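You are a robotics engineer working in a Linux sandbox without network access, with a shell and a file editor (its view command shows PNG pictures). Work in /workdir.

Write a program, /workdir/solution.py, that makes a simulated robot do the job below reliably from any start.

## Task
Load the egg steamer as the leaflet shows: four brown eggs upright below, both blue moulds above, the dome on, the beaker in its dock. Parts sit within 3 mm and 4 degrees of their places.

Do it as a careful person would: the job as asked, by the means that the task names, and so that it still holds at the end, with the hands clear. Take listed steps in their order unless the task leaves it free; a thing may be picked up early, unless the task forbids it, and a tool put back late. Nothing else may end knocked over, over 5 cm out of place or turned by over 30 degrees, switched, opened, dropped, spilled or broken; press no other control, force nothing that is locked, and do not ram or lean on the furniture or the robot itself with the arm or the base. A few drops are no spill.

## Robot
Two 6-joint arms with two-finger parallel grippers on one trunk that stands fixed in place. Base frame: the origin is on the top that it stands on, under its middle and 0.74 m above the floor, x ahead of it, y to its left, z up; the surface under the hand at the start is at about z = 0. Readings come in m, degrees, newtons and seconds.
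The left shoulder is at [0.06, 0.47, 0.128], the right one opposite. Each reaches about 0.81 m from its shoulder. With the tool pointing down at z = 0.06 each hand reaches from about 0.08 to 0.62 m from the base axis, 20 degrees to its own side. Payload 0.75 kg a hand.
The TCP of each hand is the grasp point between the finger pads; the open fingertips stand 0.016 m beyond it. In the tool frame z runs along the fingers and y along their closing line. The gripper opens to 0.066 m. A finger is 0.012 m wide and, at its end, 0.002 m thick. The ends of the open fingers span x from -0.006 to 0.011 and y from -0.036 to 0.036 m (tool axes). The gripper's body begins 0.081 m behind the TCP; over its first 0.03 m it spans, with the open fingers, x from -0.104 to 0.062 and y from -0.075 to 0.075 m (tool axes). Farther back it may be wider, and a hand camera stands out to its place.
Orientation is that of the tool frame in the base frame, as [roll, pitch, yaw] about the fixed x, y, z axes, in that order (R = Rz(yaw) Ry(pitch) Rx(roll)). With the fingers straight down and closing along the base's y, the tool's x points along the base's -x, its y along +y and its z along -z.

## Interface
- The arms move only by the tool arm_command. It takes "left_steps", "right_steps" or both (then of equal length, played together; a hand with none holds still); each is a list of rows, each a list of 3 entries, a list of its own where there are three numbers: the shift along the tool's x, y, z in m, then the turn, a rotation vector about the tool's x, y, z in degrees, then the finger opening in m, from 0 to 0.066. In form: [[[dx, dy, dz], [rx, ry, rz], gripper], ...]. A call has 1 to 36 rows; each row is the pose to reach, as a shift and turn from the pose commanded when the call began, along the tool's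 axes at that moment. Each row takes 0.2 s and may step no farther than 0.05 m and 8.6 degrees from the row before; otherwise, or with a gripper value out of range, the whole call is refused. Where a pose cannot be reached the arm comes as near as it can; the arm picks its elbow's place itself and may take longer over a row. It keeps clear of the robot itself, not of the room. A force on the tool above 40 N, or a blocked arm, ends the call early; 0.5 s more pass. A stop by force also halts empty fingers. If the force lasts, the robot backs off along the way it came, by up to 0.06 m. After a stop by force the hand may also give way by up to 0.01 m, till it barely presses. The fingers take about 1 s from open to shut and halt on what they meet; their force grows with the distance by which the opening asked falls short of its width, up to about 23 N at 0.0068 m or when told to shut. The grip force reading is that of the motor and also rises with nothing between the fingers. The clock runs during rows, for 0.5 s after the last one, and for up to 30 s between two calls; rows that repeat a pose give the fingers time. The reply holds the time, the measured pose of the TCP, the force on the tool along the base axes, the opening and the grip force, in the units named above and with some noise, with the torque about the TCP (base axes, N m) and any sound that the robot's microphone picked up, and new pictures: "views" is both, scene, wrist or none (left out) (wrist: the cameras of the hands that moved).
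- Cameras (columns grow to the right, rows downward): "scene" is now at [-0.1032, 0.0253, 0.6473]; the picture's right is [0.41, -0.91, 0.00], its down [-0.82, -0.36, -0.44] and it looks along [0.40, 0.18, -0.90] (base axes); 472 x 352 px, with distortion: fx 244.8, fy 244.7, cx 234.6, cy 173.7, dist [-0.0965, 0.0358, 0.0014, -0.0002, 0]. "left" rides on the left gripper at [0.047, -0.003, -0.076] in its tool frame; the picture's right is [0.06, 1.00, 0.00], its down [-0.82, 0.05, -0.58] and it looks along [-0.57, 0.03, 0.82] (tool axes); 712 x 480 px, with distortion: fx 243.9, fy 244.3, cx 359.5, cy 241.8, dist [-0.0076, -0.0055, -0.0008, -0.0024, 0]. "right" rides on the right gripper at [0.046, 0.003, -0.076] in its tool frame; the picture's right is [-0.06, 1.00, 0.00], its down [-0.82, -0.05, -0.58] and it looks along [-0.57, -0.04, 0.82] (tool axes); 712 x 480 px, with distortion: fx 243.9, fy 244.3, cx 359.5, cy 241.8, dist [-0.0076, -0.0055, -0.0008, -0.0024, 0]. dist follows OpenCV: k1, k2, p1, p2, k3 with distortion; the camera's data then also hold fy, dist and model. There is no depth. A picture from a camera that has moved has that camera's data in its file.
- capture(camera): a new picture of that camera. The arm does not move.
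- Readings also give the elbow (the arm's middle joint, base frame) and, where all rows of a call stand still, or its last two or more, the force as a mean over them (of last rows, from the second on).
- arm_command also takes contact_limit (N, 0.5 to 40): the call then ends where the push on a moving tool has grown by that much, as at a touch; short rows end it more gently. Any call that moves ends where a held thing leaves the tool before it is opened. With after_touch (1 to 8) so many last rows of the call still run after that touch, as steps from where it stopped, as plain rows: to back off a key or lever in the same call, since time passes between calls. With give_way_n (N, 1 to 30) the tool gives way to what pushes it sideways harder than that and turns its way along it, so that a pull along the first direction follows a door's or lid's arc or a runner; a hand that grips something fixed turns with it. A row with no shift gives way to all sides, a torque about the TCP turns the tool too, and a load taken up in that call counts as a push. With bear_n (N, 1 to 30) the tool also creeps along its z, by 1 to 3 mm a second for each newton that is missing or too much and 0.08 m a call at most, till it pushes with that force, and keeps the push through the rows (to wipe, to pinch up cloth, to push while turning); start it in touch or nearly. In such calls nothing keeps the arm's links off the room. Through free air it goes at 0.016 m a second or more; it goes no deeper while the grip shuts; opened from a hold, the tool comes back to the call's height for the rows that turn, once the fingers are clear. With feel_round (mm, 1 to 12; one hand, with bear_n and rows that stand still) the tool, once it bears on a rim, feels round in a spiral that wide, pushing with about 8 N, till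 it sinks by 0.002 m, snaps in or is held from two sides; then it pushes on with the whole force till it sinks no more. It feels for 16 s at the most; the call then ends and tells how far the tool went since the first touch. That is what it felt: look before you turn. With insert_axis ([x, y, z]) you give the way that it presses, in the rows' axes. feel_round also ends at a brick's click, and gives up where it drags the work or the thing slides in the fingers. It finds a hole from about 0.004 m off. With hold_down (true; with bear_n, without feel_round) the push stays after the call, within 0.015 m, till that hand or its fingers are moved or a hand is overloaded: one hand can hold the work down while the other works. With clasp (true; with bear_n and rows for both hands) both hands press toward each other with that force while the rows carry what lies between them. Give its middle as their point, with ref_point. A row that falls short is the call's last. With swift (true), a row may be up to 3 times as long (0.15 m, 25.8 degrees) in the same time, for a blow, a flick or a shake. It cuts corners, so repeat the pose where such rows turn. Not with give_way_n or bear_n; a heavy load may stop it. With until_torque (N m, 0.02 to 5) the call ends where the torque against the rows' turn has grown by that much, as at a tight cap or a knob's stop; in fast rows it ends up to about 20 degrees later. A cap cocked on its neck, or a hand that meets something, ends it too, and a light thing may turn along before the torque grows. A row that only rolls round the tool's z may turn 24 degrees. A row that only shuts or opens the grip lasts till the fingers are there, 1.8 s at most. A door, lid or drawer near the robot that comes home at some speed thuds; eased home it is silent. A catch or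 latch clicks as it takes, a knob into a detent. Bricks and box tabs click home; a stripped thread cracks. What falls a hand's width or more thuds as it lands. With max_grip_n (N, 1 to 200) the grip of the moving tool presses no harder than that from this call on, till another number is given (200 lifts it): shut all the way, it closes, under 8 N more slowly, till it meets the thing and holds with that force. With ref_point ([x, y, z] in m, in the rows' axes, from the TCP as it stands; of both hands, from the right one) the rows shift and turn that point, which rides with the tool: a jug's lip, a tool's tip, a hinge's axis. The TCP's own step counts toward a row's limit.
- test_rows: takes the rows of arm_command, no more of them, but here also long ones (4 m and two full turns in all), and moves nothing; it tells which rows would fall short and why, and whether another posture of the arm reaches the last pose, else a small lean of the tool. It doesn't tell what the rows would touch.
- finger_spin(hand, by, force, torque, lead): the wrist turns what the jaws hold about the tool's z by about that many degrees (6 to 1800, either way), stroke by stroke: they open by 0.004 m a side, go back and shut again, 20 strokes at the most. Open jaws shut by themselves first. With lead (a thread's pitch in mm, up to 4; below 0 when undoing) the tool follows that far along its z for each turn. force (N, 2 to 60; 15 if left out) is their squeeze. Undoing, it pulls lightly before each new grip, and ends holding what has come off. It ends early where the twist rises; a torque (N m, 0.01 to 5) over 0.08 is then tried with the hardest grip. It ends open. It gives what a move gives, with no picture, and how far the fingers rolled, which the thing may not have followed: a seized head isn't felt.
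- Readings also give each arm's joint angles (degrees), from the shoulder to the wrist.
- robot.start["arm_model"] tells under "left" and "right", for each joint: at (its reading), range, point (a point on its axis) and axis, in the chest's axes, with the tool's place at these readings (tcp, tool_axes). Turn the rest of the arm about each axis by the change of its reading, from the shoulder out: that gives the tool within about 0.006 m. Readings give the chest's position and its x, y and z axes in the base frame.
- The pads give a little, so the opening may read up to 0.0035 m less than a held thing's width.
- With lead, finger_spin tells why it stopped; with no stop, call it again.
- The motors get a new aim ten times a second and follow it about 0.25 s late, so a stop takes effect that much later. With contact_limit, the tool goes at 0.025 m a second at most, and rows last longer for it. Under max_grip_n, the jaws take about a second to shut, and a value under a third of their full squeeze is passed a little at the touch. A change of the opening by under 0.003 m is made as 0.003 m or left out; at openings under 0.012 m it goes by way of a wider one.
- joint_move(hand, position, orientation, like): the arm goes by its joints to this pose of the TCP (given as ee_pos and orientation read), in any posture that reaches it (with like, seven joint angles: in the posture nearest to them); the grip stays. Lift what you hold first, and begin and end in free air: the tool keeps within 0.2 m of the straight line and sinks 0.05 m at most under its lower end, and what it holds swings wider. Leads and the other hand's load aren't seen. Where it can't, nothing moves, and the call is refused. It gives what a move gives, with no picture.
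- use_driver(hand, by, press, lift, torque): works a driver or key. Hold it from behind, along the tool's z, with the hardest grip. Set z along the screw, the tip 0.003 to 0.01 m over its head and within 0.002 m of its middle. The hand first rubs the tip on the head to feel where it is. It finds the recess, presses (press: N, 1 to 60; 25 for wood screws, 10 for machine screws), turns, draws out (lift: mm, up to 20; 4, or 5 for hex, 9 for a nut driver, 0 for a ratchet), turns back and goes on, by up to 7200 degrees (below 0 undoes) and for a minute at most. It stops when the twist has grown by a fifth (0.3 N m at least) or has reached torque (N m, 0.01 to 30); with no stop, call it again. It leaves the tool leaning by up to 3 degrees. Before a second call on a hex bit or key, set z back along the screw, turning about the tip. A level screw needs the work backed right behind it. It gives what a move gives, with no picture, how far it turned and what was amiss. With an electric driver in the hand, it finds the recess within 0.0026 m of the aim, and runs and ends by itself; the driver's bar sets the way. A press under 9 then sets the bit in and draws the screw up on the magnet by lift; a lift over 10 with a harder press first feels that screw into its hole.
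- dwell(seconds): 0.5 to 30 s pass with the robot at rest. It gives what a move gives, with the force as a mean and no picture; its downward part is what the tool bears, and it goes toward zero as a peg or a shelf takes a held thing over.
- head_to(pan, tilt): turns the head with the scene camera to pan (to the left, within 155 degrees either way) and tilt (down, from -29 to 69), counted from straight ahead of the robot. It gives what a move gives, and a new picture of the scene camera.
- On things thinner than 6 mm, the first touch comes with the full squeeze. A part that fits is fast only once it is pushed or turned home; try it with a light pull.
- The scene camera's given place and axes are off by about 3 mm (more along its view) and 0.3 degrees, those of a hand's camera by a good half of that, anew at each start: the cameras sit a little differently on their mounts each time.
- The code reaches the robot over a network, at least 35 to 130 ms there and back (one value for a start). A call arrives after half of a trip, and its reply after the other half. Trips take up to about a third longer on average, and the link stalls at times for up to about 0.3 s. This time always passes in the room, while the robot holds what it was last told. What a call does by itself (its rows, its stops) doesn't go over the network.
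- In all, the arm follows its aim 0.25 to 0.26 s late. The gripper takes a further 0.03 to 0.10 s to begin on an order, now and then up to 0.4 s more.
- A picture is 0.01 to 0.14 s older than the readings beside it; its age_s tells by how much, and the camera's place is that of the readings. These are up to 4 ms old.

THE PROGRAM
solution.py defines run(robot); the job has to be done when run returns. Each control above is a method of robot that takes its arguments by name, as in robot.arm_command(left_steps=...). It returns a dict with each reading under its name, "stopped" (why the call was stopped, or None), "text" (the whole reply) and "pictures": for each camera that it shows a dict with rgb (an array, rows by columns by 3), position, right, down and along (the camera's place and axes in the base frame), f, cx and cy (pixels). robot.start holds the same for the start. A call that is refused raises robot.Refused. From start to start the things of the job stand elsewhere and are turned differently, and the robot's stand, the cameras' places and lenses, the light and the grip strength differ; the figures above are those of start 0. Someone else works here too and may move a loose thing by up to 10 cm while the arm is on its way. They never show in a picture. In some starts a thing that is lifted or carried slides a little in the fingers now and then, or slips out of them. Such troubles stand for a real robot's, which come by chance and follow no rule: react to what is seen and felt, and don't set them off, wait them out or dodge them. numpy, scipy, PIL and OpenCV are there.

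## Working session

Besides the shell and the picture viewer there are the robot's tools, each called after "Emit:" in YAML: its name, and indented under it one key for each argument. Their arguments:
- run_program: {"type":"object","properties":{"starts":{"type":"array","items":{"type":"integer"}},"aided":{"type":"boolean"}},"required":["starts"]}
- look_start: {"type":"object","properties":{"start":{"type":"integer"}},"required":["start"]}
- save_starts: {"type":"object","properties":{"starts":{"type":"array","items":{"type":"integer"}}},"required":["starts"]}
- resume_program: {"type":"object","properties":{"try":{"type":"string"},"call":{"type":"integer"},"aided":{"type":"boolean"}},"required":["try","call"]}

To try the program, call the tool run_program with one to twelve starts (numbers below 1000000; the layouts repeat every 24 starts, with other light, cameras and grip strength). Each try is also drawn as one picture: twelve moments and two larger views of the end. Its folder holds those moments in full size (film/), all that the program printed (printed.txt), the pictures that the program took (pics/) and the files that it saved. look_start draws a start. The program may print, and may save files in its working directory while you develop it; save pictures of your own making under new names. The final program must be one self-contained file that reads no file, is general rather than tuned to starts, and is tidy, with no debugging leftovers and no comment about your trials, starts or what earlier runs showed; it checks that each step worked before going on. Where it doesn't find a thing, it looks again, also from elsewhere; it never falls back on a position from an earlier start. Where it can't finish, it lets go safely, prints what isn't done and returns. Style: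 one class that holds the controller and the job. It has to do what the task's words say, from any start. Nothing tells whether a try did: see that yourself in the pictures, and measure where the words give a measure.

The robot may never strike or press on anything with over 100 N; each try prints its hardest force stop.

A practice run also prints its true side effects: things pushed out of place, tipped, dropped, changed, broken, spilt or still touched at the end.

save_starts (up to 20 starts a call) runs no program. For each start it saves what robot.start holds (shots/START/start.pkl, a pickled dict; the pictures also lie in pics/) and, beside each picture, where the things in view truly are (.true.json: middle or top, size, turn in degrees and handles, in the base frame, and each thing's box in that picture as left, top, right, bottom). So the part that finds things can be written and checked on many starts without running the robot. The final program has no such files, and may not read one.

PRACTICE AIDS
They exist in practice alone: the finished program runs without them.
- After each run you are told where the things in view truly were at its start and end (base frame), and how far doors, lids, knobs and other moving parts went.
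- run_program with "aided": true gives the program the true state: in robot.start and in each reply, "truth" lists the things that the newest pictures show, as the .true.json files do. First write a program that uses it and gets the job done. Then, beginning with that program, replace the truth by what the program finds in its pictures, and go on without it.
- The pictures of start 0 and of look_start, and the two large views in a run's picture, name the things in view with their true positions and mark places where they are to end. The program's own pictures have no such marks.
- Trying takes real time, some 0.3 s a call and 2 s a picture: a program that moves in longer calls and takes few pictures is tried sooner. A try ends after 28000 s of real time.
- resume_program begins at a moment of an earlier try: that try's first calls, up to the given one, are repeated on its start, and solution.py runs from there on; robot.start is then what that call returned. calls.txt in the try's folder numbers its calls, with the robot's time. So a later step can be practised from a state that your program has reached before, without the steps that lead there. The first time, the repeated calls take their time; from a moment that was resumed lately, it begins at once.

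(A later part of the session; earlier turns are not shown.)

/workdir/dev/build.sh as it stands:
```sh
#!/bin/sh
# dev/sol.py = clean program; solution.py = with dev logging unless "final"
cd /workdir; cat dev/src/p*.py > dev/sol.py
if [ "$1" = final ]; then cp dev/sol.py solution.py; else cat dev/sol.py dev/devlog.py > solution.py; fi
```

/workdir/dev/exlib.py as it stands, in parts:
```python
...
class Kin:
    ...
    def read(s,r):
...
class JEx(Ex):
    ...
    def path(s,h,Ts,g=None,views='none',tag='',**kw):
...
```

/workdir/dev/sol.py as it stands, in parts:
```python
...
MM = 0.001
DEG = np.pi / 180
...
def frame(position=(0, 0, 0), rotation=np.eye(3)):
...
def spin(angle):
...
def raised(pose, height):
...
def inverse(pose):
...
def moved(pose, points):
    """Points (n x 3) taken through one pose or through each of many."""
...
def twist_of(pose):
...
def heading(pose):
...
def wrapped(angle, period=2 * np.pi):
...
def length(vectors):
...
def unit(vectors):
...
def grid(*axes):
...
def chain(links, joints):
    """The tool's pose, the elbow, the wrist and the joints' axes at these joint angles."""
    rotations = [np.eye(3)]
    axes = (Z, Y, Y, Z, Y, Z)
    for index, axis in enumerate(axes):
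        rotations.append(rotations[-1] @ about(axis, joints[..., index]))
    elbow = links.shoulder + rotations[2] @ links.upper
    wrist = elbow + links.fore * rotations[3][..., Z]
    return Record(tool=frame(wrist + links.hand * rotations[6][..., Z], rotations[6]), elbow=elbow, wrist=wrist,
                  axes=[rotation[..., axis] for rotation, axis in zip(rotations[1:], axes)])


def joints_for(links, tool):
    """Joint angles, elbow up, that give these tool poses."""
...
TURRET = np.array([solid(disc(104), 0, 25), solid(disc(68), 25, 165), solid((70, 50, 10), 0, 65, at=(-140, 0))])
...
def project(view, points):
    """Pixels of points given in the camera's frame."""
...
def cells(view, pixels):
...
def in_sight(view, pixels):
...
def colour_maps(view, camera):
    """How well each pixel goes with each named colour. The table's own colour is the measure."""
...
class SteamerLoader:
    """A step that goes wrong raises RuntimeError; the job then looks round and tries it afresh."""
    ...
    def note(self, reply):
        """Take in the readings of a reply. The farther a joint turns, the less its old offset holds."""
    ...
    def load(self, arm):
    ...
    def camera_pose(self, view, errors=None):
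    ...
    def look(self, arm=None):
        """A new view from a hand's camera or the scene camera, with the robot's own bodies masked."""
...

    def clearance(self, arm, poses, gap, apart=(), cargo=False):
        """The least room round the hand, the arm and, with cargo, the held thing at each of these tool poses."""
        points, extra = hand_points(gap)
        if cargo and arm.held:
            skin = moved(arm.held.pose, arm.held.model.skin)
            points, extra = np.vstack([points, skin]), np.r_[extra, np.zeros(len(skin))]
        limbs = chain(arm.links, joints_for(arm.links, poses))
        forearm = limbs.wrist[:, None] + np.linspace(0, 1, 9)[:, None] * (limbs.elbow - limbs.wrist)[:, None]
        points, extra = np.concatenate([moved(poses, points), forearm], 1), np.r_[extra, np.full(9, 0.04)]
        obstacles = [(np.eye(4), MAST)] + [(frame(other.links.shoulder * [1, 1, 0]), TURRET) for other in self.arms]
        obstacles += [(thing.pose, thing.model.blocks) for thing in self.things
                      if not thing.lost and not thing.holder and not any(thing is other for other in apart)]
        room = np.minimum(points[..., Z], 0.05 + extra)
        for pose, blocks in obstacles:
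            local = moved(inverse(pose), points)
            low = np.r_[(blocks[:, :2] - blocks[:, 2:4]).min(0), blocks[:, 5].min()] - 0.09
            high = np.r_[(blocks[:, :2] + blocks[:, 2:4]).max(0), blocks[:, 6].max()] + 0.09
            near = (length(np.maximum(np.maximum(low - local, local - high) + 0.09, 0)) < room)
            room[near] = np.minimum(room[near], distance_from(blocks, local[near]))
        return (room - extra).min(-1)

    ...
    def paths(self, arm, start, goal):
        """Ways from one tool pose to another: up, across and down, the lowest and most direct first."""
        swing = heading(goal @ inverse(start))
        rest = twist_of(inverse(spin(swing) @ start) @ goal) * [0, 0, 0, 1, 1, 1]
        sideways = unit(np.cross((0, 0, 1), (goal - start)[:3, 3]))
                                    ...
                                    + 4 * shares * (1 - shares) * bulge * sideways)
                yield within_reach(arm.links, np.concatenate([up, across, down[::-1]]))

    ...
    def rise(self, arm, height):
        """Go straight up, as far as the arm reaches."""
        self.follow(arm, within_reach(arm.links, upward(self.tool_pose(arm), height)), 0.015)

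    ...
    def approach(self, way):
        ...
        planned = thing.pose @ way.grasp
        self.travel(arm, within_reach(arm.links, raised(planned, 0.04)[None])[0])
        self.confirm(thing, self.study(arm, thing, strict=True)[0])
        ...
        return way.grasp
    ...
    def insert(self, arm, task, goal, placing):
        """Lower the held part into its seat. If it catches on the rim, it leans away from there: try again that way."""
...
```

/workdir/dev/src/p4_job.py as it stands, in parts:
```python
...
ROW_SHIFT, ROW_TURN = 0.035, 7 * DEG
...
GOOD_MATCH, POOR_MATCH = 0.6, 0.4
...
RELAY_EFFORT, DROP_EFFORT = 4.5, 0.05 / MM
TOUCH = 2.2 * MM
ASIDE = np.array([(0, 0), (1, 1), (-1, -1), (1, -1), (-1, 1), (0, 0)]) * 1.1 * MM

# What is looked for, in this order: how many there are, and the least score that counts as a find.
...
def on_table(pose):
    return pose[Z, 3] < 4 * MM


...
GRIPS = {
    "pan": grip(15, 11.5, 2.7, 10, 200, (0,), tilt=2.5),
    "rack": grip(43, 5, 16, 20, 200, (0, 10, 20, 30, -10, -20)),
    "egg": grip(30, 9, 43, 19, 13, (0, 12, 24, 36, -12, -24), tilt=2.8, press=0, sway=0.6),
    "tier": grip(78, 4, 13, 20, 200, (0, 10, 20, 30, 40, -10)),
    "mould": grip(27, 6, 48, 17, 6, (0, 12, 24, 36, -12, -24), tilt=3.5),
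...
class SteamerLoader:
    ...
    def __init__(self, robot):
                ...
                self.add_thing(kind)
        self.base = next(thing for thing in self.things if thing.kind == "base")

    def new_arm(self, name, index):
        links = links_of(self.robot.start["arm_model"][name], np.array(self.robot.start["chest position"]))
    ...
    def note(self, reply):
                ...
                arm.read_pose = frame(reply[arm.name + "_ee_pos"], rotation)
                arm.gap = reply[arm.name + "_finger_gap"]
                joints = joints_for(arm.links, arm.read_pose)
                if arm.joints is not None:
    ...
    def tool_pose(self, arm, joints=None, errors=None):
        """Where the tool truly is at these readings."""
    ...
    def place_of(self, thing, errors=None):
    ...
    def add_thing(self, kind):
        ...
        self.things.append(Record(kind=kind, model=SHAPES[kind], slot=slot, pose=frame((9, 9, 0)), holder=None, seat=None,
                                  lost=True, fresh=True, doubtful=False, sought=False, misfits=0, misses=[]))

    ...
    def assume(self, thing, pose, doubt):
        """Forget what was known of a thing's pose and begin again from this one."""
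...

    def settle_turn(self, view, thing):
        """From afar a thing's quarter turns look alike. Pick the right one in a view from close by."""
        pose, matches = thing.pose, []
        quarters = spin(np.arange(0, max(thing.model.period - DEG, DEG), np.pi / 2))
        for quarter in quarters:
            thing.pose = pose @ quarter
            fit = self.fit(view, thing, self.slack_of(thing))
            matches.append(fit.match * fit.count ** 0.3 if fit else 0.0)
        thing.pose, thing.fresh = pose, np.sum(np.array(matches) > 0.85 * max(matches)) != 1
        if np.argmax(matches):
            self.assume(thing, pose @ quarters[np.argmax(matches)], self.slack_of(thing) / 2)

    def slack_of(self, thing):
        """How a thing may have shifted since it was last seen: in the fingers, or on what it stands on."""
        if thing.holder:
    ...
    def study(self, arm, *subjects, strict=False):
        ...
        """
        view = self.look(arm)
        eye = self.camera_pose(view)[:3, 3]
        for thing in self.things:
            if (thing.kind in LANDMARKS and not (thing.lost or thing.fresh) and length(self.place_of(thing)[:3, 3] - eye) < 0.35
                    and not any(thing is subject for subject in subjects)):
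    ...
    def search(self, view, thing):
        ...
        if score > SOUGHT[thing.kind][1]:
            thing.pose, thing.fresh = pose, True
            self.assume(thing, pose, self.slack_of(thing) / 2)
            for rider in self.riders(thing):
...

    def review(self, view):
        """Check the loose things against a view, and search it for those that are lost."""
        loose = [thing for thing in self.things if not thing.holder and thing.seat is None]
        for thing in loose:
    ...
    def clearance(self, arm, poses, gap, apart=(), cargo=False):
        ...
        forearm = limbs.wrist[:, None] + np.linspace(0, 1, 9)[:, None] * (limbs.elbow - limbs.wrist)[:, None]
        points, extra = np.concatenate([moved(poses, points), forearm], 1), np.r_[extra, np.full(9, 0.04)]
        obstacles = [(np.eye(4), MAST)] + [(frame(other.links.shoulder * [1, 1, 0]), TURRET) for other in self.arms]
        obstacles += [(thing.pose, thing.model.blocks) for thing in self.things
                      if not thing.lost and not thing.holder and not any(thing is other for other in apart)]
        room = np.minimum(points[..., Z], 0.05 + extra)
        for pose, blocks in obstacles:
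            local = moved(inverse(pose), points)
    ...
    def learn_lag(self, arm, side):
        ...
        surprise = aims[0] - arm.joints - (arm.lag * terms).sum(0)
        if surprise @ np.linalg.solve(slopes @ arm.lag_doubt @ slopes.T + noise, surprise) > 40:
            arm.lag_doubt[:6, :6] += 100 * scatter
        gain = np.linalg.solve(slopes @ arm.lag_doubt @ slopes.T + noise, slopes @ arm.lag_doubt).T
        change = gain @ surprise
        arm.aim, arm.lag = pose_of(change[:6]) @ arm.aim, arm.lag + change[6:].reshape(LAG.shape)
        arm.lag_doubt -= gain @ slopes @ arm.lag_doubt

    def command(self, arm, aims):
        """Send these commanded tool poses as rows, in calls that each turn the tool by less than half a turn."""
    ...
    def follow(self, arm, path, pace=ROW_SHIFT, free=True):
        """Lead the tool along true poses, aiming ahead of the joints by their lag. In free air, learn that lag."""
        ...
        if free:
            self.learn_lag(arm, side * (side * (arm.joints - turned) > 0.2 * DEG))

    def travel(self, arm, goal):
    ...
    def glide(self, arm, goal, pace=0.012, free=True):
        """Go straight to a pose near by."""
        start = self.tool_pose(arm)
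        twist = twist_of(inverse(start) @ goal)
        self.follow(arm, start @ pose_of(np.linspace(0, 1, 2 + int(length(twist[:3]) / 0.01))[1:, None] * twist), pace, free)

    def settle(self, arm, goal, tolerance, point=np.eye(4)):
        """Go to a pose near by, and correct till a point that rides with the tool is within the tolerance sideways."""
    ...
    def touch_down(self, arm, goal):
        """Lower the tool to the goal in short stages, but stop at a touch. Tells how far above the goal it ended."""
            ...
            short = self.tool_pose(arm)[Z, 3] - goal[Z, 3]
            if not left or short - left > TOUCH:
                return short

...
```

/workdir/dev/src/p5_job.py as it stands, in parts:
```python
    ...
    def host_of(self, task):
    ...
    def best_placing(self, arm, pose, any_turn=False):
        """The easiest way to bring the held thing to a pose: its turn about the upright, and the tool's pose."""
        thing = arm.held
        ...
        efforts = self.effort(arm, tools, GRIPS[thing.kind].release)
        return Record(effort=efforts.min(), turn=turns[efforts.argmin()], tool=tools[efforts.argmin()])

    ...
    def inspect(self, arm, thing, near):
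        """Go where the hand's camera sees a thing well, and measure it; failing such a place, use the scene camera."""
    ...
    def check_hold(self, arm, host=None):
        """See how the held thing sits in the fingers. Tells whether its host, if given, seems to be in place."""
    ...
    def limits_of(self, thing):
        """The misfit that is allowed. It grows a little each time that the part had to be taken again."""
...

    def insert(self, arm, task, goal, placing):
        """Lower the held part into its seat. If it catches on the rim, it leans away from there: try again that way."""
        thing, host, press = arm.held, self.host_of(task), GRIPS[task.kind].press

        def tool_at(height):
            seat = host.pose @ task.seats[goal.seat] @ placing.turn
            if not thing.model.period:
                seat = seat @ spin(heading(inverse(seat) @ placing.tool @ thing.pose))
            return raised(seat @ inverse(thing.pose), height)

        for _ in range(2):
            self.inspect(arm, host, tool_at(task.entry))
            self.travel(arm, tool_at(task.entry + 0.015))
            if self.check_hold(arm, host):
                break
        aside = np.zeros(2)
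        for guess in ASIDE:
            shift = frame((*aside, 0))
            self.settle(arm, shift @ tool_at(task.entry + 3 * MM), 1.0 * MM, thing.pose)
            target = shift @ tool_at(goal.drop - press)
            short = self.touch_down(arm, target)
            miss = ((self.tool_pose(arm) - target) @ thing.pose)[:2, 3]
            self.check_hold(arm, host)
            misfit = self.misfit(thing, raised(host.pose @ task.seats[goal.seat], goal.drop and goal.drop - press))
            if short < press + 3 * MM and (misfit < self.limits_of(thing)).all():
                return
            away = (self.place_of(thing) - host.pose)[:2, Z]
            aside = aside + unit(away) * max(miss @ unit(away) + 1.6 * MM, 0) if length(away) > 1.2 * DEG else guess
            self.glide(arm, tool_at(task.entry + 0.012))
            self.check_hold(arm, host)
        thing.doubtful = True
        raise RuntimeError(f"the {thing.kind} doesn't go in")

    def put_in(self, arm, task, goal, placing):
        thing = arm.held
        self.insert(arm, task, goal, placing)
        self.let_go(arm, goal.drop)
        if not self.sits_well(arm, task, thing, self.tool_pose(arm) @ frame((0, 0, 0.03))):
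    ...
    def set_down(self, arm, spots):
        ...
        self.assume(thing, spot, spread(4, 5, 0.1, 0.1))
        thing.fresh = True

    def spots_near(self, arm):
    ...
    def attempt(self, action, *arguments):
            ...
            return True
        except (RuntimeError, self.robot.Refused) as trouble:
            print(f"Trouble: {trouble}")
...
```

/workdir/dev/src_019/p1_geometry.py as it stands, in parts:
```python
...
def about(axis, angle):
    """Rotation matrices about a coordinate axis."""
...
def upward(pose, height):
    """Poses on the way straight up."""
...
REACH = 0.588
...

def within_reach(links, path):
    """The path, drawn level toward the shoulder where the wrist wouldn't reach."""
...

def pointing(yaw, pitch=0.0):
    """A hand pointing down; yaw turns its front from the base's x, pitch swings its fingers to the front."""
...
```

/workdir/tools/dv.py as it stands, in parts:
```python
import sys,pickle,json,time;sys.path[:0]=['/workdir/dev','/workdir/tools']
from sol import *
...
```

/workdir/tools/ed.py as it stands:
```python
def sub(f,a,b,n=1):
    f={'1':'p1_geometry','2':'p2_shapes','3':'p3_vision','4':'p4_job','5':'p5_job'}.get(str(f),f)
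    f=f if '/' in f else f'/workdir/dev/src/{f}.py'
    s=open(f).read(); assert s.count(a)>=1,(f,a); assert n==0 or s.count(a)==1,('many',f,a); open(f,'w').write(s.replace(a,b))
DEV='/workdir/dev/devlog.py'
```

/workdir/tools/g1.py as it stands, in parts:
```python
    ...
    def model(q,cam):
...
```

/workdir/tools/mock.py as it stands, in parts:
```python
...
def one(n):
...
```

```bash
cd /workdir; cat > tools/t_wall.py <<'E'
import sys,pickle,numpy as np
sys.path.insert(0,'dev'); import sol as S
from sol import *
class R:
    Refused=Exception
    def __init__(s,st): s.start=st
    def capture(s,camera): return s.start
for n in range(28):
    st=pickle.load(open(f'shots/{n}/start.pkl','rb'))
    j=SteamerLoader(R(st)); v=j.look(); cam=j.camera_pose(v)
    ys=np.arange(0.58,0.86,0.01); xs=np.arange(0.0,0.7,0.01)
    px=project(v,moved(inverse(cam),grid(xs,ys,[0]))).reshape(len(xs),len(ys),2)
    ins=in_sight(v,px); pl=(colour_maps(v,cam)['table'][cells(v,px)]>0.3)&ins
    print(n,' '.join(f'{a:2d}' for a in pl.sum(0)),'|',ins.sum(0)[[0,8,16,24]])
E
python3 tools/t_wall.py
```

```text
0 38 43 44 45 41 45 43 44 46 50 51 50 50  1  0  0  0  0  0  0  0  0  0  0  0  0  0  0  0 | [57 53 51 50]
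1 49 53 53 51 52 51 46 46 45 44 44 44 33  6  0  0  0  0  0  0  0  0  0  0  0  0  0  0  0 | [56 52 49 48]
2 41 45 49 52  8  0  0  0  0  0  0  0  0  0  0  0  0  0  0  0  0  0  0  0  0  0  0  0  0 | [52 54 52 44]
3 43 46 49 28  0  0  0  0  0  0  0  0  0  0  0  0  0  0  0  0  0  0  0  0  0  0  0  0  0 | [52 52 50 36]
4 52 54 51 51  9  0  0  0  0  0  0  0  0  0  0  0  0  0  0  0  0  0  0  0  0  0  0  0  0 | [59 51 53 49]
5 29 37 37 37 38 38 36 32 30 29 27 28 28 22  0  0  0  0  0  0  0  0  0  0  0  0  0  0  0 | [45 39 42 47]
6 53 54 54 15  0  0  0  0  0  0  0  0  0  0  0  0  0  0  0  0  0  0  0  0  0  0  0  0  0 | [56 51 40 26]
7 26 39 43 43 43 42 40 36 35 31 29 29 34 19  0  0  0  0  0  0  0  0  0  0  0  0  0  0  0 | [44 41 42 46]
8 55 57 56 55 54 55 52 51 47 47 49 51 39  0  0  0  0  0  0  0  0  0  0  0  0  0  0  0  0 | [57 55 52 53]
9 52 50 49 48 47 45 47 43  0  0  0  0  0  0  0  0  0  0  0  0  0  0  0  0  0  0  0  0  0 | [56 54 53 51]
10 51 52 52 53 53 53 51 48 46 45 44 43 34  7  0  0  0  0  0  0  0  0  0  0  0  0  0  0  0 | [58 56 55 54]
11 51 54 53 54 50 50 51 49 48 51 52 50 52  8  0  0  0  0  0  0  0  0  0  0  0  0  0  0  0 | [59 56 56 54]
12 47 52 42  1  0  0  0  0  0  0  0  0  0  0  0  0  0  0  0  0  0  0  0  0  0  0  0  0  0 | [52 53 51 49]
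13 47 51 51  7  3  0  0  0  0  0  0  0  0  0  0  0  0  0  0  0  0  0  0  0  0  0  0  0  0 | [52 48 45 43]
14 41 45 51 54 53 53 53 53 50 49 49 38 38  0  0  0  0  0  0  0  0  0  0  0  0  0  0  0  0 | [54 57 52 54]
15 38 36 36  0  0  0  0  0  0  0  0  0  0  0  0  0  0  0  0  0  0  0  0  0  0  0  0  0  0 | [58 56 54 52]
16 45 41 47 16  0  0  0  0  0  0  0  0  0  0  0  0  0  0  0  0  0  0  0  0  0  0  0  0  0 | [55 50 45 28]
17 41 45 49 44 46 47 45 42 42 39 42 41 47 46  0  0  0  0  0  0  0  0  0  0  0  0  0  0  0 | [54 47 49 53]
18 43 43 37 38 43 42 40 36 38 39 39 40 43 35 28 33 38 40 20  0  0  0  0  0  0  0  0  0  0 | [46 52 45 47]
19 39 40 45 16  0  0  0  0  0  0  0  0  0  0  0  0  0  0  0  0  0  0  0  0  0  0  0  0  0 | [54 46 31 18]
20 35 36 40 39 40 43 40 36 34 36 33 33 24  0  0  0  0  0  0  0  0  0  0  0  0  0  0  0  0 | [50 48 45 45]
21 49 51 48 12  3  0  0  0  0  0  0  0  0  0  0  0  0  0  0  0  0  0  0  0  0  0  0  0  0 | [56 53 50 48]
22 50 49 49 47 49 49 50 50 25  0  0  0  0  0  0  0  0  0  0  0  0  0  0  0  0  0  0  0  0 | [52 49 46 44]
23 49 53 53  8  2  0  0  0  0  0  0  0  0  0  0  0  0  0  0  0  0  0  0  0  0  0  0  0  0 | [54 48 34 22]
24 43 47 47 47 47 46 45 48 51 47 43 43 43  2  0  0  0  0  0  0  0  0  0  0  0  0  0  0  0 | [58 54 48 44]
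25 44 46 43 40 41 41 39 39 38 34 35 32 31 11  0  0  0  0  0  0  0  0  0  0  0  0  0  0  0 | [51 47 46 44]
26 45 45 44  0  0  0  0  0  0  0  0  0  0  0  0  0  0  0  0  0  0  0  0  0  0  0  0  0  0 | [52 49 53 44]
27 48 49 51  7  0  0  0  0  0  0  0  0  0  0  0  0  0  0  0  0  0  0  0  0  0  0  0  0  0 | [54 48 43 28]
```

```bash
cd /workdir; cp -r dev/src dev/src_020; cat > /tmp/e1.py <<'E'
import sys; sys.path.insert(0,'/workdir/tools')
from ed import *
sub(4,"    return pose[Z, 3] < 4 * MM\n","    return bool(pose[Z, 3] < 4 * MM)\n")
# walls
sub(4,"""        self.base = next(thing for thing in self.things if thing.kind == "base")
""","""        self.base = next(thing for thing in self.things if thing.kind == "base")
        self.table_edge = self.arms[0].links.shoulder[Y] + TURRET[0, 2]
""")
sub(4,"""    def review(self, view):
        \"\"\"Check the loose things against a view, and search it for those that are lost.\"\"\"
""","""    def note_overview(self, view):
        \"\"\"Keep the scene camera's view, and see how far the table goes on the left, where a wall stands.\"\"\"
        camera, sides = self.camera_pose(view), np.arange(self.table_edge, 0.9, 0.005)
        pixels = project(view, moved(inverse(camera), grid(sides, np.arange(0, 0.7, 0.01), [0])[:, [1, 0, 2]]))
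        plain = (colour_maps(view, camera)["table"][cells(view, pixels)] > 0.3) & in_sight(view, pixels)
        known = np.cumprod(plain.reshape(len(sides), -1).mean(1) > 0.25).sum()
        self.overview, self.table_edge = view, sides[max(known - 1, 0)]

    def review(self, view):
        \"\"\"Check the loose things against a view, and search it for those that are lost.\"\"\"
        if view.arm is None:
            self.note_overview(view)
""")
sub(4,"""            view = self.look(arm)
            self.overview = self.overview if arm else view
            self.review(view)
""","""            self.review(self.look(arm))
""")
sub(4,"""        points, extra = np.concatenate([moved(poses, points), forearm], 1), np.r_[extra, np.full(9, 0.04)]
""","""        points = np.concatenate([moved(poses, points), forearm, limbs.crook[:, None]], 1)
        extra = np.r_[extra, np.full(9, 0.04), 0.045]
""")
sub(4,"""        room = np.minimum(points[..., Z], 0.05 + extra)
""","""        room = np.minimum(np.minimum(points[..., Z], self.table_edge + WALL_GAP - points[..., Y]), 0.05 + extra)
""")
sub(4,"TOUCH = 2.2 * MM\n","TOUCH, TOUCH_FORCE = 2.2 * MM, 3.0\nWALL_GAP = 0.018\n")
sub(1,'''"""The tool's pose, the elbow, the wrist and the joints' axes at these joint angles."""''','''"""The tool's pose, the upper arm's crook, the elbow, the wrist and the joints' axes at these joint angles."""''')
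sub(1,"""elbow=elbow, wrist=wrist,
""","""elbow=elbow, wrist=wrist,
                  crook=links.shoulder + links.upper[Z] * rotations[2][..., Z],
""")
# turn votes
s=open('/workdir/dev/src/p4_job.py').read()
a=s.index("    def settle_turn("); b=s.index("    def slack_of(")
s=s[:a]+'''    def settle_turn(self, view, thing):
        """From afar a thing's quarter turns look alike. Views from close by vote on them with the edges that match."""
        pose, votes = thing.pose, []
        quarters = spin(np.arange(0, max(thing.model.period - DEG, DEG), np.pi / 2))
        for quarter in quarters:
            thing.pose = pose @ quarter
            fit = self.fit(view, thing, self.slack_of(thing))
            votes.append(fit.count * (fit.match - POOR_MATCH) if fit else 0.0)
        votes = thing.votes + np.array(votes)
        thing.pose, thing.fresh, thing.votes = pose, np.sum(votes > votes.max() - 12) > 1, np.roll(votes, -votes.argmax())
        if votes.argmax():
            self.assume(thing, pose @ quarters[votes.argmax()], self.slack_of(thing) / 2)

'''+s[b:]
open('/workdir/dev/src/p4_job.py','w').write(s)
sub(4,"lost=True, fresh=True, doubtful","lost=True, fresh=True, votes=0, doubtful")
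sub(4,"            thing.pose, thing.fresh = pose, True\n","            thing.pose, thing.fresh, thing.votes = pose, True, 0\n")
sub(5,"""        thing.fresh = True
""","""        thing.fresh, thing.votes = True, 0
""")
# glide guard
sub(4,"""        twist = twist_of(inverse(start) @ goal)
        self.follow(arm, start @""","""        twist = twist_of(inverse(start) @ goal)
        if length(twist[:3]) > 0.07 or length(twist[3:]) > 25 * DEG:
            raise RuntimeError(f"the {arm.name} hand is too far from its goal")
        self.follow(arm, start @""")
# servo
sub(4,"""                arm.gap = reply[arm.name + "_finger_gap"]
""","""                arm.gap, arm.force = reply[arm.name + "_finger_gap"], reply[arm.name + "_force"]
""")
sub(4,"""        if surprise @ np.linalg.solve(slopes @ arm.lag_doubt @ slopes.T + noise, surprise) > 40:
            arm.lag_doubt[:6, :6] += 100 * scatter
""","""        strain = surprise @ np.linalg.solve(slopes @ arm.lag_doubt @ slopes.T + noise, surprise)
        arm.lag_doubt[:6, :6] += 0.5 * max(strain - 15, 0) * scatter
""")
sub(4,"""        arm.lag_doubt -= gain @ slopes @ arm.lag_doubt
""","""        arm.lag_doubt -= gain @ slopes @ arm.lag_doubt
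        arm.lag_doubt[:6, :6] += 0.3 * np.outer(change[:6], change[:6])
""")
sub(4,"side * (side * (arm.joints - turned) > 0.2 * DEG))","side * (side * (arm.joints - turned) > (1.2 if pace == ROW_SHIFT else 0.2) * DEG))")
sub(4,"            if not left or short - left > TOUCH:\n","            if not left or short - left > TOUCH * (1 if arm.force[Z] > TOUCH_FORCE else 2.3):\n")
# insertion
s=open('/workdir/dev/src/p5_job.py').read()
a=s.index("    def insert("); b=s.index("    def put_in(")
s=s[:a]+'''    def insert(self, arm, task, goal, placing):
        """Lower the held part into its seat. If it catches on the rim, it leans away from there: slide it that way."""
        thing, host, press = arm.held, self.host_of(task), GRIPS[task.kind].press

        def seat():
            pose = host.pose @ task.seats[goal.seat]
            turn = heading(inverse(pose) @ placing.tool @ thing.pose)
            return pose @ spin(turn - wrapped(turn, thing.model.period) if thing.model.period else turn)

        def tool_at(height, aside=(0, 0)):
            return frame((*aside, height)) @ seat() @ inverse(thing.pose)

        for _ in range(2):
            self.inspect(arm, host, tool_at(task.entry))
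            self.travel(arm, tool_at(task.entry + 0.015))
            if self.check_hold(arm, host):
                break
        for aside in ASIDE:
            self.settle(arm, tool_at(task.entry + 3 * MM, aside), 1.0 * MM, thing.pose)
            for slides_left in (2, 1, 0):
                short = self.touch_down(arm, tool_at(goal.drop - press, aside))
                self.check_hold(arm, host)
                misfit = self.misfit(thing, raised(seat(), goal.drop and goal.drop - press))
                if short < press + 3 * MM and (misfit < self.limits_of(thing)).all():
                    return
                low_side = (self.place_of(thing) - seat())[:2, Z]
                if not (slides_left and press and length(low_side) > 1.2 * DEG):
                    break
                self.glide(arm, frame((*SLIDE * unit(low_side), -MM)) @ self.tool_pose(arm), 0.002, free=False)
                self.check_hold(arm, host)
                aside = np.clip((self.place_of(thing) - seat())[:2, 3], -2 * MM, 2 * MM)
            self.glide(arm, tool_at(task.entry + 0.012))
            self.check_hold(arm, host)
        thing.doubtful = True
        raise RuntimeError(f"the {thing.kind} doesn't go in")

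'''+s[b:]
open('/workdir/dev/src/p5_job.py','w').write(s)
sub(5,"""its turn about the upright, and the tool's pose.""","""its effort, and the tool's pose.""")
sub(5,"turn=turns[efforts.argmin()], tool=","tool=")
sub(4,"ASIDE = np.array([(0, 0), (1, 1), (-1, -1), (1, -1), (-1, 1), (0, 0)]) * 1.1 * MM\n","SLIDE, ASIDE = 3.5 * MM, np.array([(0, 0), (0, 0), (1, 1), (-1, -1), (1, -1), (-1, 1)]) * 1.2 * MM\n")
sub(5,"except (RuntimeError, self.robot.Refused) as trouble:","except (RuntimeError, ValueError, self.robot.Refused) as trouble:")
E
python3 /tmp/e1.py && dev/build.sh && cat tools/mock.py | head -80
```

```text
"""mock.py [shift] starts... : planner only, ideal arms, true poses"""
from dv import *
import sol,os
sol.LAG*=0
class Bot:
    class Refused(Exception): pass
    def __init__(s,n):
        s.start=pickle.load(open(f'/workdir/shots/{n}/start.pkl','rb'));s.r=dict(s.start);s.rows=s.calls=s.pics=0
    def pose(s,a): return frame(s.r[a+'_ee_pos'],Rotation.from_euler('xyz',s.r[a+'_orientation'],degrees=True).as_matrix())
    def arm_command(s,**k):
        for a in('left','right'):
            if a+'_steps' in k:
                R=k[a+'_steps'];T=np.array([np.zeros(6)]+[np.r_[r[0],np.array(r[1])*DEG] for r in R]);P=s.pose(a)@pose_of(T);d=twist_of(inverse(P[:-1])@P[1:])
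                assert length(d[:,:3]).max()<.05 and length(d[:,3:]).max()<8.6*DEG and length(np.diff(T[:,:3],axis=0)).max()<.05
                if length(np.diff(T[:,3:],axis=0)).max()>8.6*DEG: s.rv=length(np.diff(T[:,3:],axis=0)).max()/DEG
                s.r[a+'_ee_pos']=P[-1,:3,3];s.r[a+'_orientation']=Rotation.from_matrix(P[-1,:3,:3]).as_euler('xyz',degrees=True);s.r[a+'_finger_gap']=R[-1][2] or s.width;s.rows+=len(R);s.calls+=1
        return {**s.r,'stopped':None}
class Mock(SteamerLoader):
    def look(s,arm=None):
        s.robot.pics+=1
        if not hasattr(s,'sv'): p=s.robot.start['pictures']['scene'];s.sv=view_of(p);s.sv.arm=None;s.sv.as_read=camera_as_read(p)
        return s.sv
    def learn_lag(s,*a): pass
    def measure(s,*a): return True
    def settle_turn(s,v,t): t.fresh=False
    def search(s,v,t):
        for i,(k,P) in enumerate(s.T):
            if k==t.kind: s.assume(t,P,spread(1,1));del s.T[i];return
    def approach(s,w):
        arm,t=w.arm,w.thing;g=super().approach(w)
        s.robot.width=GRIPS[t.kind].width;s.out.append(f"{t.kind}{'R'*(arm.name=='right')}{round(180-lean(g)/DEG) or ''}");return g
    def put_in(s,arm,task,i,p):
        s.drop=i.drop
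        if task.kind=='beaker': s.out[-1]+=f'd{i.drop*1e3:.0f}'
        if p.effort>1.5: s.out[-1]+=f'({p.effort:.1f})'
        super().put_in(arm,task,i,p)
    def vantage(s,*a):
        v=super().vantage(*a)
        if v is None: s.out.append('(nv)')
        return v
    def touch_down(s,arm,goal):
        if not s.__dict__.pop('drop',0): goal=raised(goal,GRIPS[arm.held.kind].press)
        return super().touch_down(arm,goal)
    def set_down(s,*a): s.out[-1]+='>';super().set_down(*a)
    def route(s,arm,goal):
        p=super().route(arm,goal);c=s.clearance(arm,p,max(arm.gap,arm.opening),cargo=True)
        if c.min()<min(.004,c[0]-.001,c[-1]-.001): s.out.append(f'!room{c.min()*1e3:.0f}')
        s.top=max(s.top,p[:,2,3].max() if arm.held else 0)
        return p
    def attempt(s,f,*a):
        try: f(*a);return True
        except RuntimeError as e:
            if s.out[-1:]!=[f'[{e}]']: s.out.append(f'[{e}]')
            return False
def truth(n):
    T={}
    for c in('scene','left','right'):
        for t in (lambda j:j if isinstance(j,list) else j['things'])(json.load(open(f'/workdir/shots/{n}/pics/000_{c}.true.json'))): T[t['name'],tuple(t['centre'])]=t
    T=list(T.values());o=true_things(T)
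    for t in T:
        if t['name']=='leaflet' and t['centre'][1]>-.1: o.append(('leaflet',frame([*t['centre'][:2],0],about(Z,(t['yaw']+90)*DEG))@frame((-.0965,0,0))))
    return o
def one(n):
    j=Mock(Bot(n));j.T=truth(n);j.out=[];j.top=0;t=time.time();note=''
    miss=[k for k,(c,_) in SOUGHT.items() if sum(x[0]==k for x in j.T)<c]
    if miss:
        v=j.look()
        for k in SOUGHT:
            for th in [x for x in j.things if x.kind==k]:
                j.search(v,th)
        for th in j.things:
            if th.lost: SteamerLoader.search(j,v,th)
        j.things=[th for th in j.things if not th.lost];j.T=[];note=''
    else:
        for th in j.things: j.search(None,th)
    if os.environ.get('MOVE'):
        rg=np.random.default_rng(n+int(os.environ.get('SEED',0)));th=j.of_kind(os.environ['MOVE'])[0]
        for _ in range(300):
            a=rg.uniform(0,7);P=frame(np.r_[np.cos(a),np.sin(a),0]*rg.uniform(.06,.1))@th.pose
            if j.vacant(moved(P,th.model.skin),th,.008).all(): th.pose=P;note+=str(np.round(P[:2,3]*1e3));break
```

```bash
cd /workdir; time python3 tools/mock.py 2>&1 | cut -c1-210
```

```text
0  pan rack egg egg12 egg egg tier10 mould mould dome beaker30d0  top0.23 22s 
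1  pan rack egg egg egg egg tier20 mould mould12 dome beaker30d0  top0.25 25s 
2  pan rack egg egg12 egg24 egg24 tier30 mould mould12 dome beakerR30d0  top0.23 21s 
3  pan rack egg egg egg12 egg36(1.5) tier30 mould mould dome beaker20d12(1.6)  top0.23 19s 
4  pan rack egg egg egg egg24 tier30 mould mould dome beakerR20d0  top0.24 21s 
5  pan rack egg egg egg egg tier30 mould mould12 dome beaker30d0  top0.25 23s 
6  pan rack egg egg egg egg12 tier40 mould mould12 dome beaker20d12  top0.24 22s 
7  pan rack egg egg egg egg tier20 mould mould12 dome beaker30d0  top0.23 23s 
8  pan rack egg egg egg egg tier20 mould mould12 dome beaker30d0  top0.23 23s 
9  pan rack egg egg12 egg egg12 tier20 mould mould12 dome beaker20d12  top0.23 24s 
10  pan rack egg egg egg egg tier20 mould mould dome beaker30d0  top0.24 23s 
11  pan rack egg egg egg egg12 tier20 mould mould12 dome beaker30d0  top0.23 23s 
12  pan rack egg egg egg egg24 tier30 mould mould dome beaker30d0(2.7)  top0.25 21s 
13  pan rack egg egg egg egg12 tier30 mould12 mould12 dome beakerR30d0  top0.23 21s 
14  pan rack egg egg egg egg tier10 mould12 mould12 dome beaker30d0  top0.23 23s 
15  pan rack egg egg egg24 egg36(1.6) tier40 mould12 mould12 dome beakerR30d0  top0.23 23s 
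16  pan rack egg egg12 egg12 egg24 tier30 mould mould12 dome beakerR20d0  top0.24 20s 
17  pan rack egg egg egg egg tier30 mould mould dome beaker30d0  top0.23 23s 
18  pan rack egg egg egg egg tier10 mould mould12 dome beaker30d0  top0.25 23s 
19  pan rack egg egg egg24 egg24 tier40 mould mould12 dome beakerR20d0  top0.23 18s 
20  pan rack egg egg egg egg tier20 mould mould dome beaker30d0  top0.23 23s 
21  pan rack egg egg egg egg24 tier30 mould12 mould12 dome10 beaker20d0  top0.26 22s 
22  pan rack egg egg12 egg24 egg12 tier30 mould mould dome beaker20d0(2.1)  top0.23 18s 
23  pan [no clear way for the left hand] !room-10 rack egg egg egg12 egg24 tier40 mould mould dome beakerR20d0  top0.24 19s 
real	4m24.836s
user	8m43.098s
sys	0m0.826s
```

```bash
cd /workdir; tail -12 tools/mock.py; cat > /tmp/d23.py <<'E'
import sys; sys.path.insert(0,'/workdir/tools'); sys.argv=['x']
src=open('/workdir/tools/mock.py').read().split("if __name__")[0]
exec(src)
class M2(Mock):
    def route(s,arm,goal):
        st=s.tool_pose(arm)
        try: p=SteamerLoader.route(s,arm,goal); c=s.clearance(arm,p,max(arm.gap,arm.opening),cargo=True).min()
        except RuntimeError: c=-1; p=None
        if c<0: print('edge',s.table_edge,st[:3,3],goal[:3,3],joints_for(arm.links,st)/DEG,joints_for(arm.links,goal)/DEG,s.clearance(arm,np.stack([st,goal]),.066,cargo=True),c)
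        if p is None: raise RuntimeError('x')
        return p
Mock=M2
print(one(23))
E
cd tools; python3 /tmp/d23.py
```

```text
    if os.environ.get('MOVE'):
        rg=np.random.default_rng(n+int(os.environ.get('SEED',0)));th=j.of_kind(os.environ['MOVE'])[0]
        for _ in range(300):
            a=rg.uniform(0,7);P=frame(np.r_[np.cos(a),np.sin(a),0]*rg.uniform(.06,.1))@th.pose
            if j.vacant(moved(P,th.model.skin),th,.008).all(): th.pose=P;note+=str(np.round(P[:2,3]*1e3));break
    import io,contextlib
    with contextlib.redirect_stdout(io.StringIO()) as f: j.run()
    return f"{n} {note} {' '.join(j.out)} {'' if 'loaded' in f.getvalue() else 'FAIL'} top{j.top:.2f} {time.time()-t:.0f}s {getattr(j.robot,'rv','')}"
if __name__=='__main__':
    from multiprocessing import Pool
    with Pool(2) as P:
        for r in P.imap(one,[int(a) for a in sys.argv[1:]] or range(24)): print(r,flush=True)
23  pan [x] rack egg egg egg12 egg24 tier40 mould mould dome beakerR20d0  top0.00 18s 
```

```bash
cd /workdir/tools; sed -i 's/,cargo=True),c)$/,cargo=True),c,file=sys.stderr)/' /tmp/d23.py; python3 /tmp/d23.py
```

```text
23  pan [x] rack egg egg egg12 egg24 tier40 mould mould dome beakerR20d0  top0.00 18s edge 0.6041 [0.16 0.31 0.06] [0.3  0.12 0.11] [-58.01 -21.14 146.42   0.    54.72  10.99] [-55.64  15.23  93.32  -0.    71.45  17.36] [0.02 0.02] -1
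edge 0.6041 [0.16 0.31 0.1 ] [0.3  0.12 0.11] [-58.01 -26.77 140.69   0.    66.08  10.99] [-55.64  15.23  93.32  -0.    71.45  17.36] [-0.01  0.02] -0.009645198666059465
```

```bash
cd /workdir; cat > /tmp/w.py <<'E'
import sys,pickle,glob,numpy as np
sys.path.insert(0,'dev'); from sol import *
import __main__
class R:
    Refused=Exception
    def __init__(s,st): s.start=st
    def capture(s,camera): return s.start
for n in (4,6,3,2):
    st=pickle.load(open(f'shots/{n}/start.pkl','rb'))
    j=SteamerLoader(R(st)); j.note_overview(j.look()); arm=j.arms[0]
    f=glob.glob(f'runs/0[12][09]_start{n}/log.pkl')[-1]
    LOG,EV=pickle.load(open(f,'rb')); out=[]; mx=0
    for nme,kw,r in LOG:
        if 'left_ee_pos' in r:
            j.note(r); c=chain(arm.links,arm.joints).crook
            if r.get('stopped') and 'upper' in r['stopped']: out.append((round((c[1]-j.table_edge)*1e3),round(arm.joints[0]/DEG),round(arm.joints[1]/DEG)))
            elif not r.get('stopped'): mx=max(mx,c[1])
    print(n,j.table_edge,out,'max free',round((mx-j.table_edge)*1e3))
E
python3 /tmp/w.py
```

```text
4 0.6142 [(-8, -79, -27), (-7, -80, -28), (-8, -79, -27), (-6, -81, -28), (-23, -60, -28), (-23, -60, -28), (-23, -60, -28), (-23, -60, -28), (-2, -89, -28), (-1, -89, -28), (-2, -89, -28), (-1, -89, -28), (-2, -89, -28)] max free -79
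6 0.609 [(-17, -60, -28), (-17, -59, -28), (-17, -60, -28), (-17, -60, -28), (-17, -61, -28), (-16, -61, -28)] max free -46
3 0.609 [] max free -97
2 0.6141 [] max free -110
```

```bash
cd /workdir; cat > /tmp/e2.py <<'E'
import sys; sys.path.insert(0,'/workdir/tools')
from ed import *
s=open('/workdir/dev/src/p1_geometry.py').read()
a=s.index("def within_reach("); b=s.index("def pointing(")
s=s[:a]+'''def within_reach(links, path, left_limit):
    """The path, drawn in where the wrist wouldn't reach, and pushed out where the crook would lean beyond the limit."""
    wrist = path[:, :3, 3] - links.hand * path[:, :3, Z] - links.shoulder
    level, outward = length(wrist[:, :2]), unit(wrist * [1, 1, 0])
    leaning = (left_limit - links.shoulder[Y]) / links.upper[Z] / np.maximum(-outward[:, Y], 0.01)
    elbow = about(Y, -np.arcsin(np.minimum(leaning, 0.9))) @ links.upper
    nearest = elbow[:, X] + np.sqrt(np.maximum(links.fore ** 2 - (wrist - elbow)[:, Z] ** 2, 0))
    farthest = np.sqrt(np.maximum(REACH ** 2 - wrist[:, Z] ** 2, 0))
    return frame(outward * (np.clip(level, nearest, farthest) - level)[:, None]) @ path


'''+s[b:]
open('/workdir/dev/src/p1_geometry.py','w').write(s)
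sub(4,"yield within_reach(arm.links, np.concatenate([up, across, down[::-1]]))","yield self.feasible(arm, np.concatenate([up, across, down[::-1]]))")
sub(4,"self.follow(arm, within_reach(arm.links, upward(self.tool_pose(arm), height)), 0.015)","self.follow(arm, self.feasible(arm, upward(self.tool_pose(arm), height)), 0.015)")
sub(5,"within_reach(arm.links, raised(planned, 0.04)[None])[0]","self.feasible(arm, raised(planned, 0.04)[None])[0]")
sub(4,"""    def clearance(self""","""    def feasible(self, arm, path):
        return within_reach(arm.links, path, self.table_edge - 0.042)

    def clearance(self""")
sub(4,"""        points = np.concatenate([moved(poses, points), forearm, limbs.crook[:, None]], 1)
        extra = np.r_[extra, np.full(9, 0.04), 0.045]
""","""        crook = limbs.crook[:, None] + np.array([[-0.03], [0.03]]) * limbs.axes[1][:, None]
        points, extra = np.concatenate([moved(poses, points), forearm, crook], 1), np.r_[extra, np.full(9, 0.04), 0.025, 0.025]
""")
E
python3 /tmp/e2.py && dev/build.sh && python3 tools/mock.py 23 4 6 19 | cut -c1-200
```

```text
23  pan rack egg egg egg12 egg24 tier40 mould mould dome beakerR20d0  top0.24 19s 
4  pan rack egg egg egg egg24 tier30 mould mould dome beakerR20d0  top0.24 22s 
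6  pan rack egg egg egg egg12 tier40 mould mould12 dome beaker20d12  top0.24 24s 
19  pan rack egg egg egg24 egg24 tier40 mould mould12 dome beakerR20d0  top0.23 20s 
```

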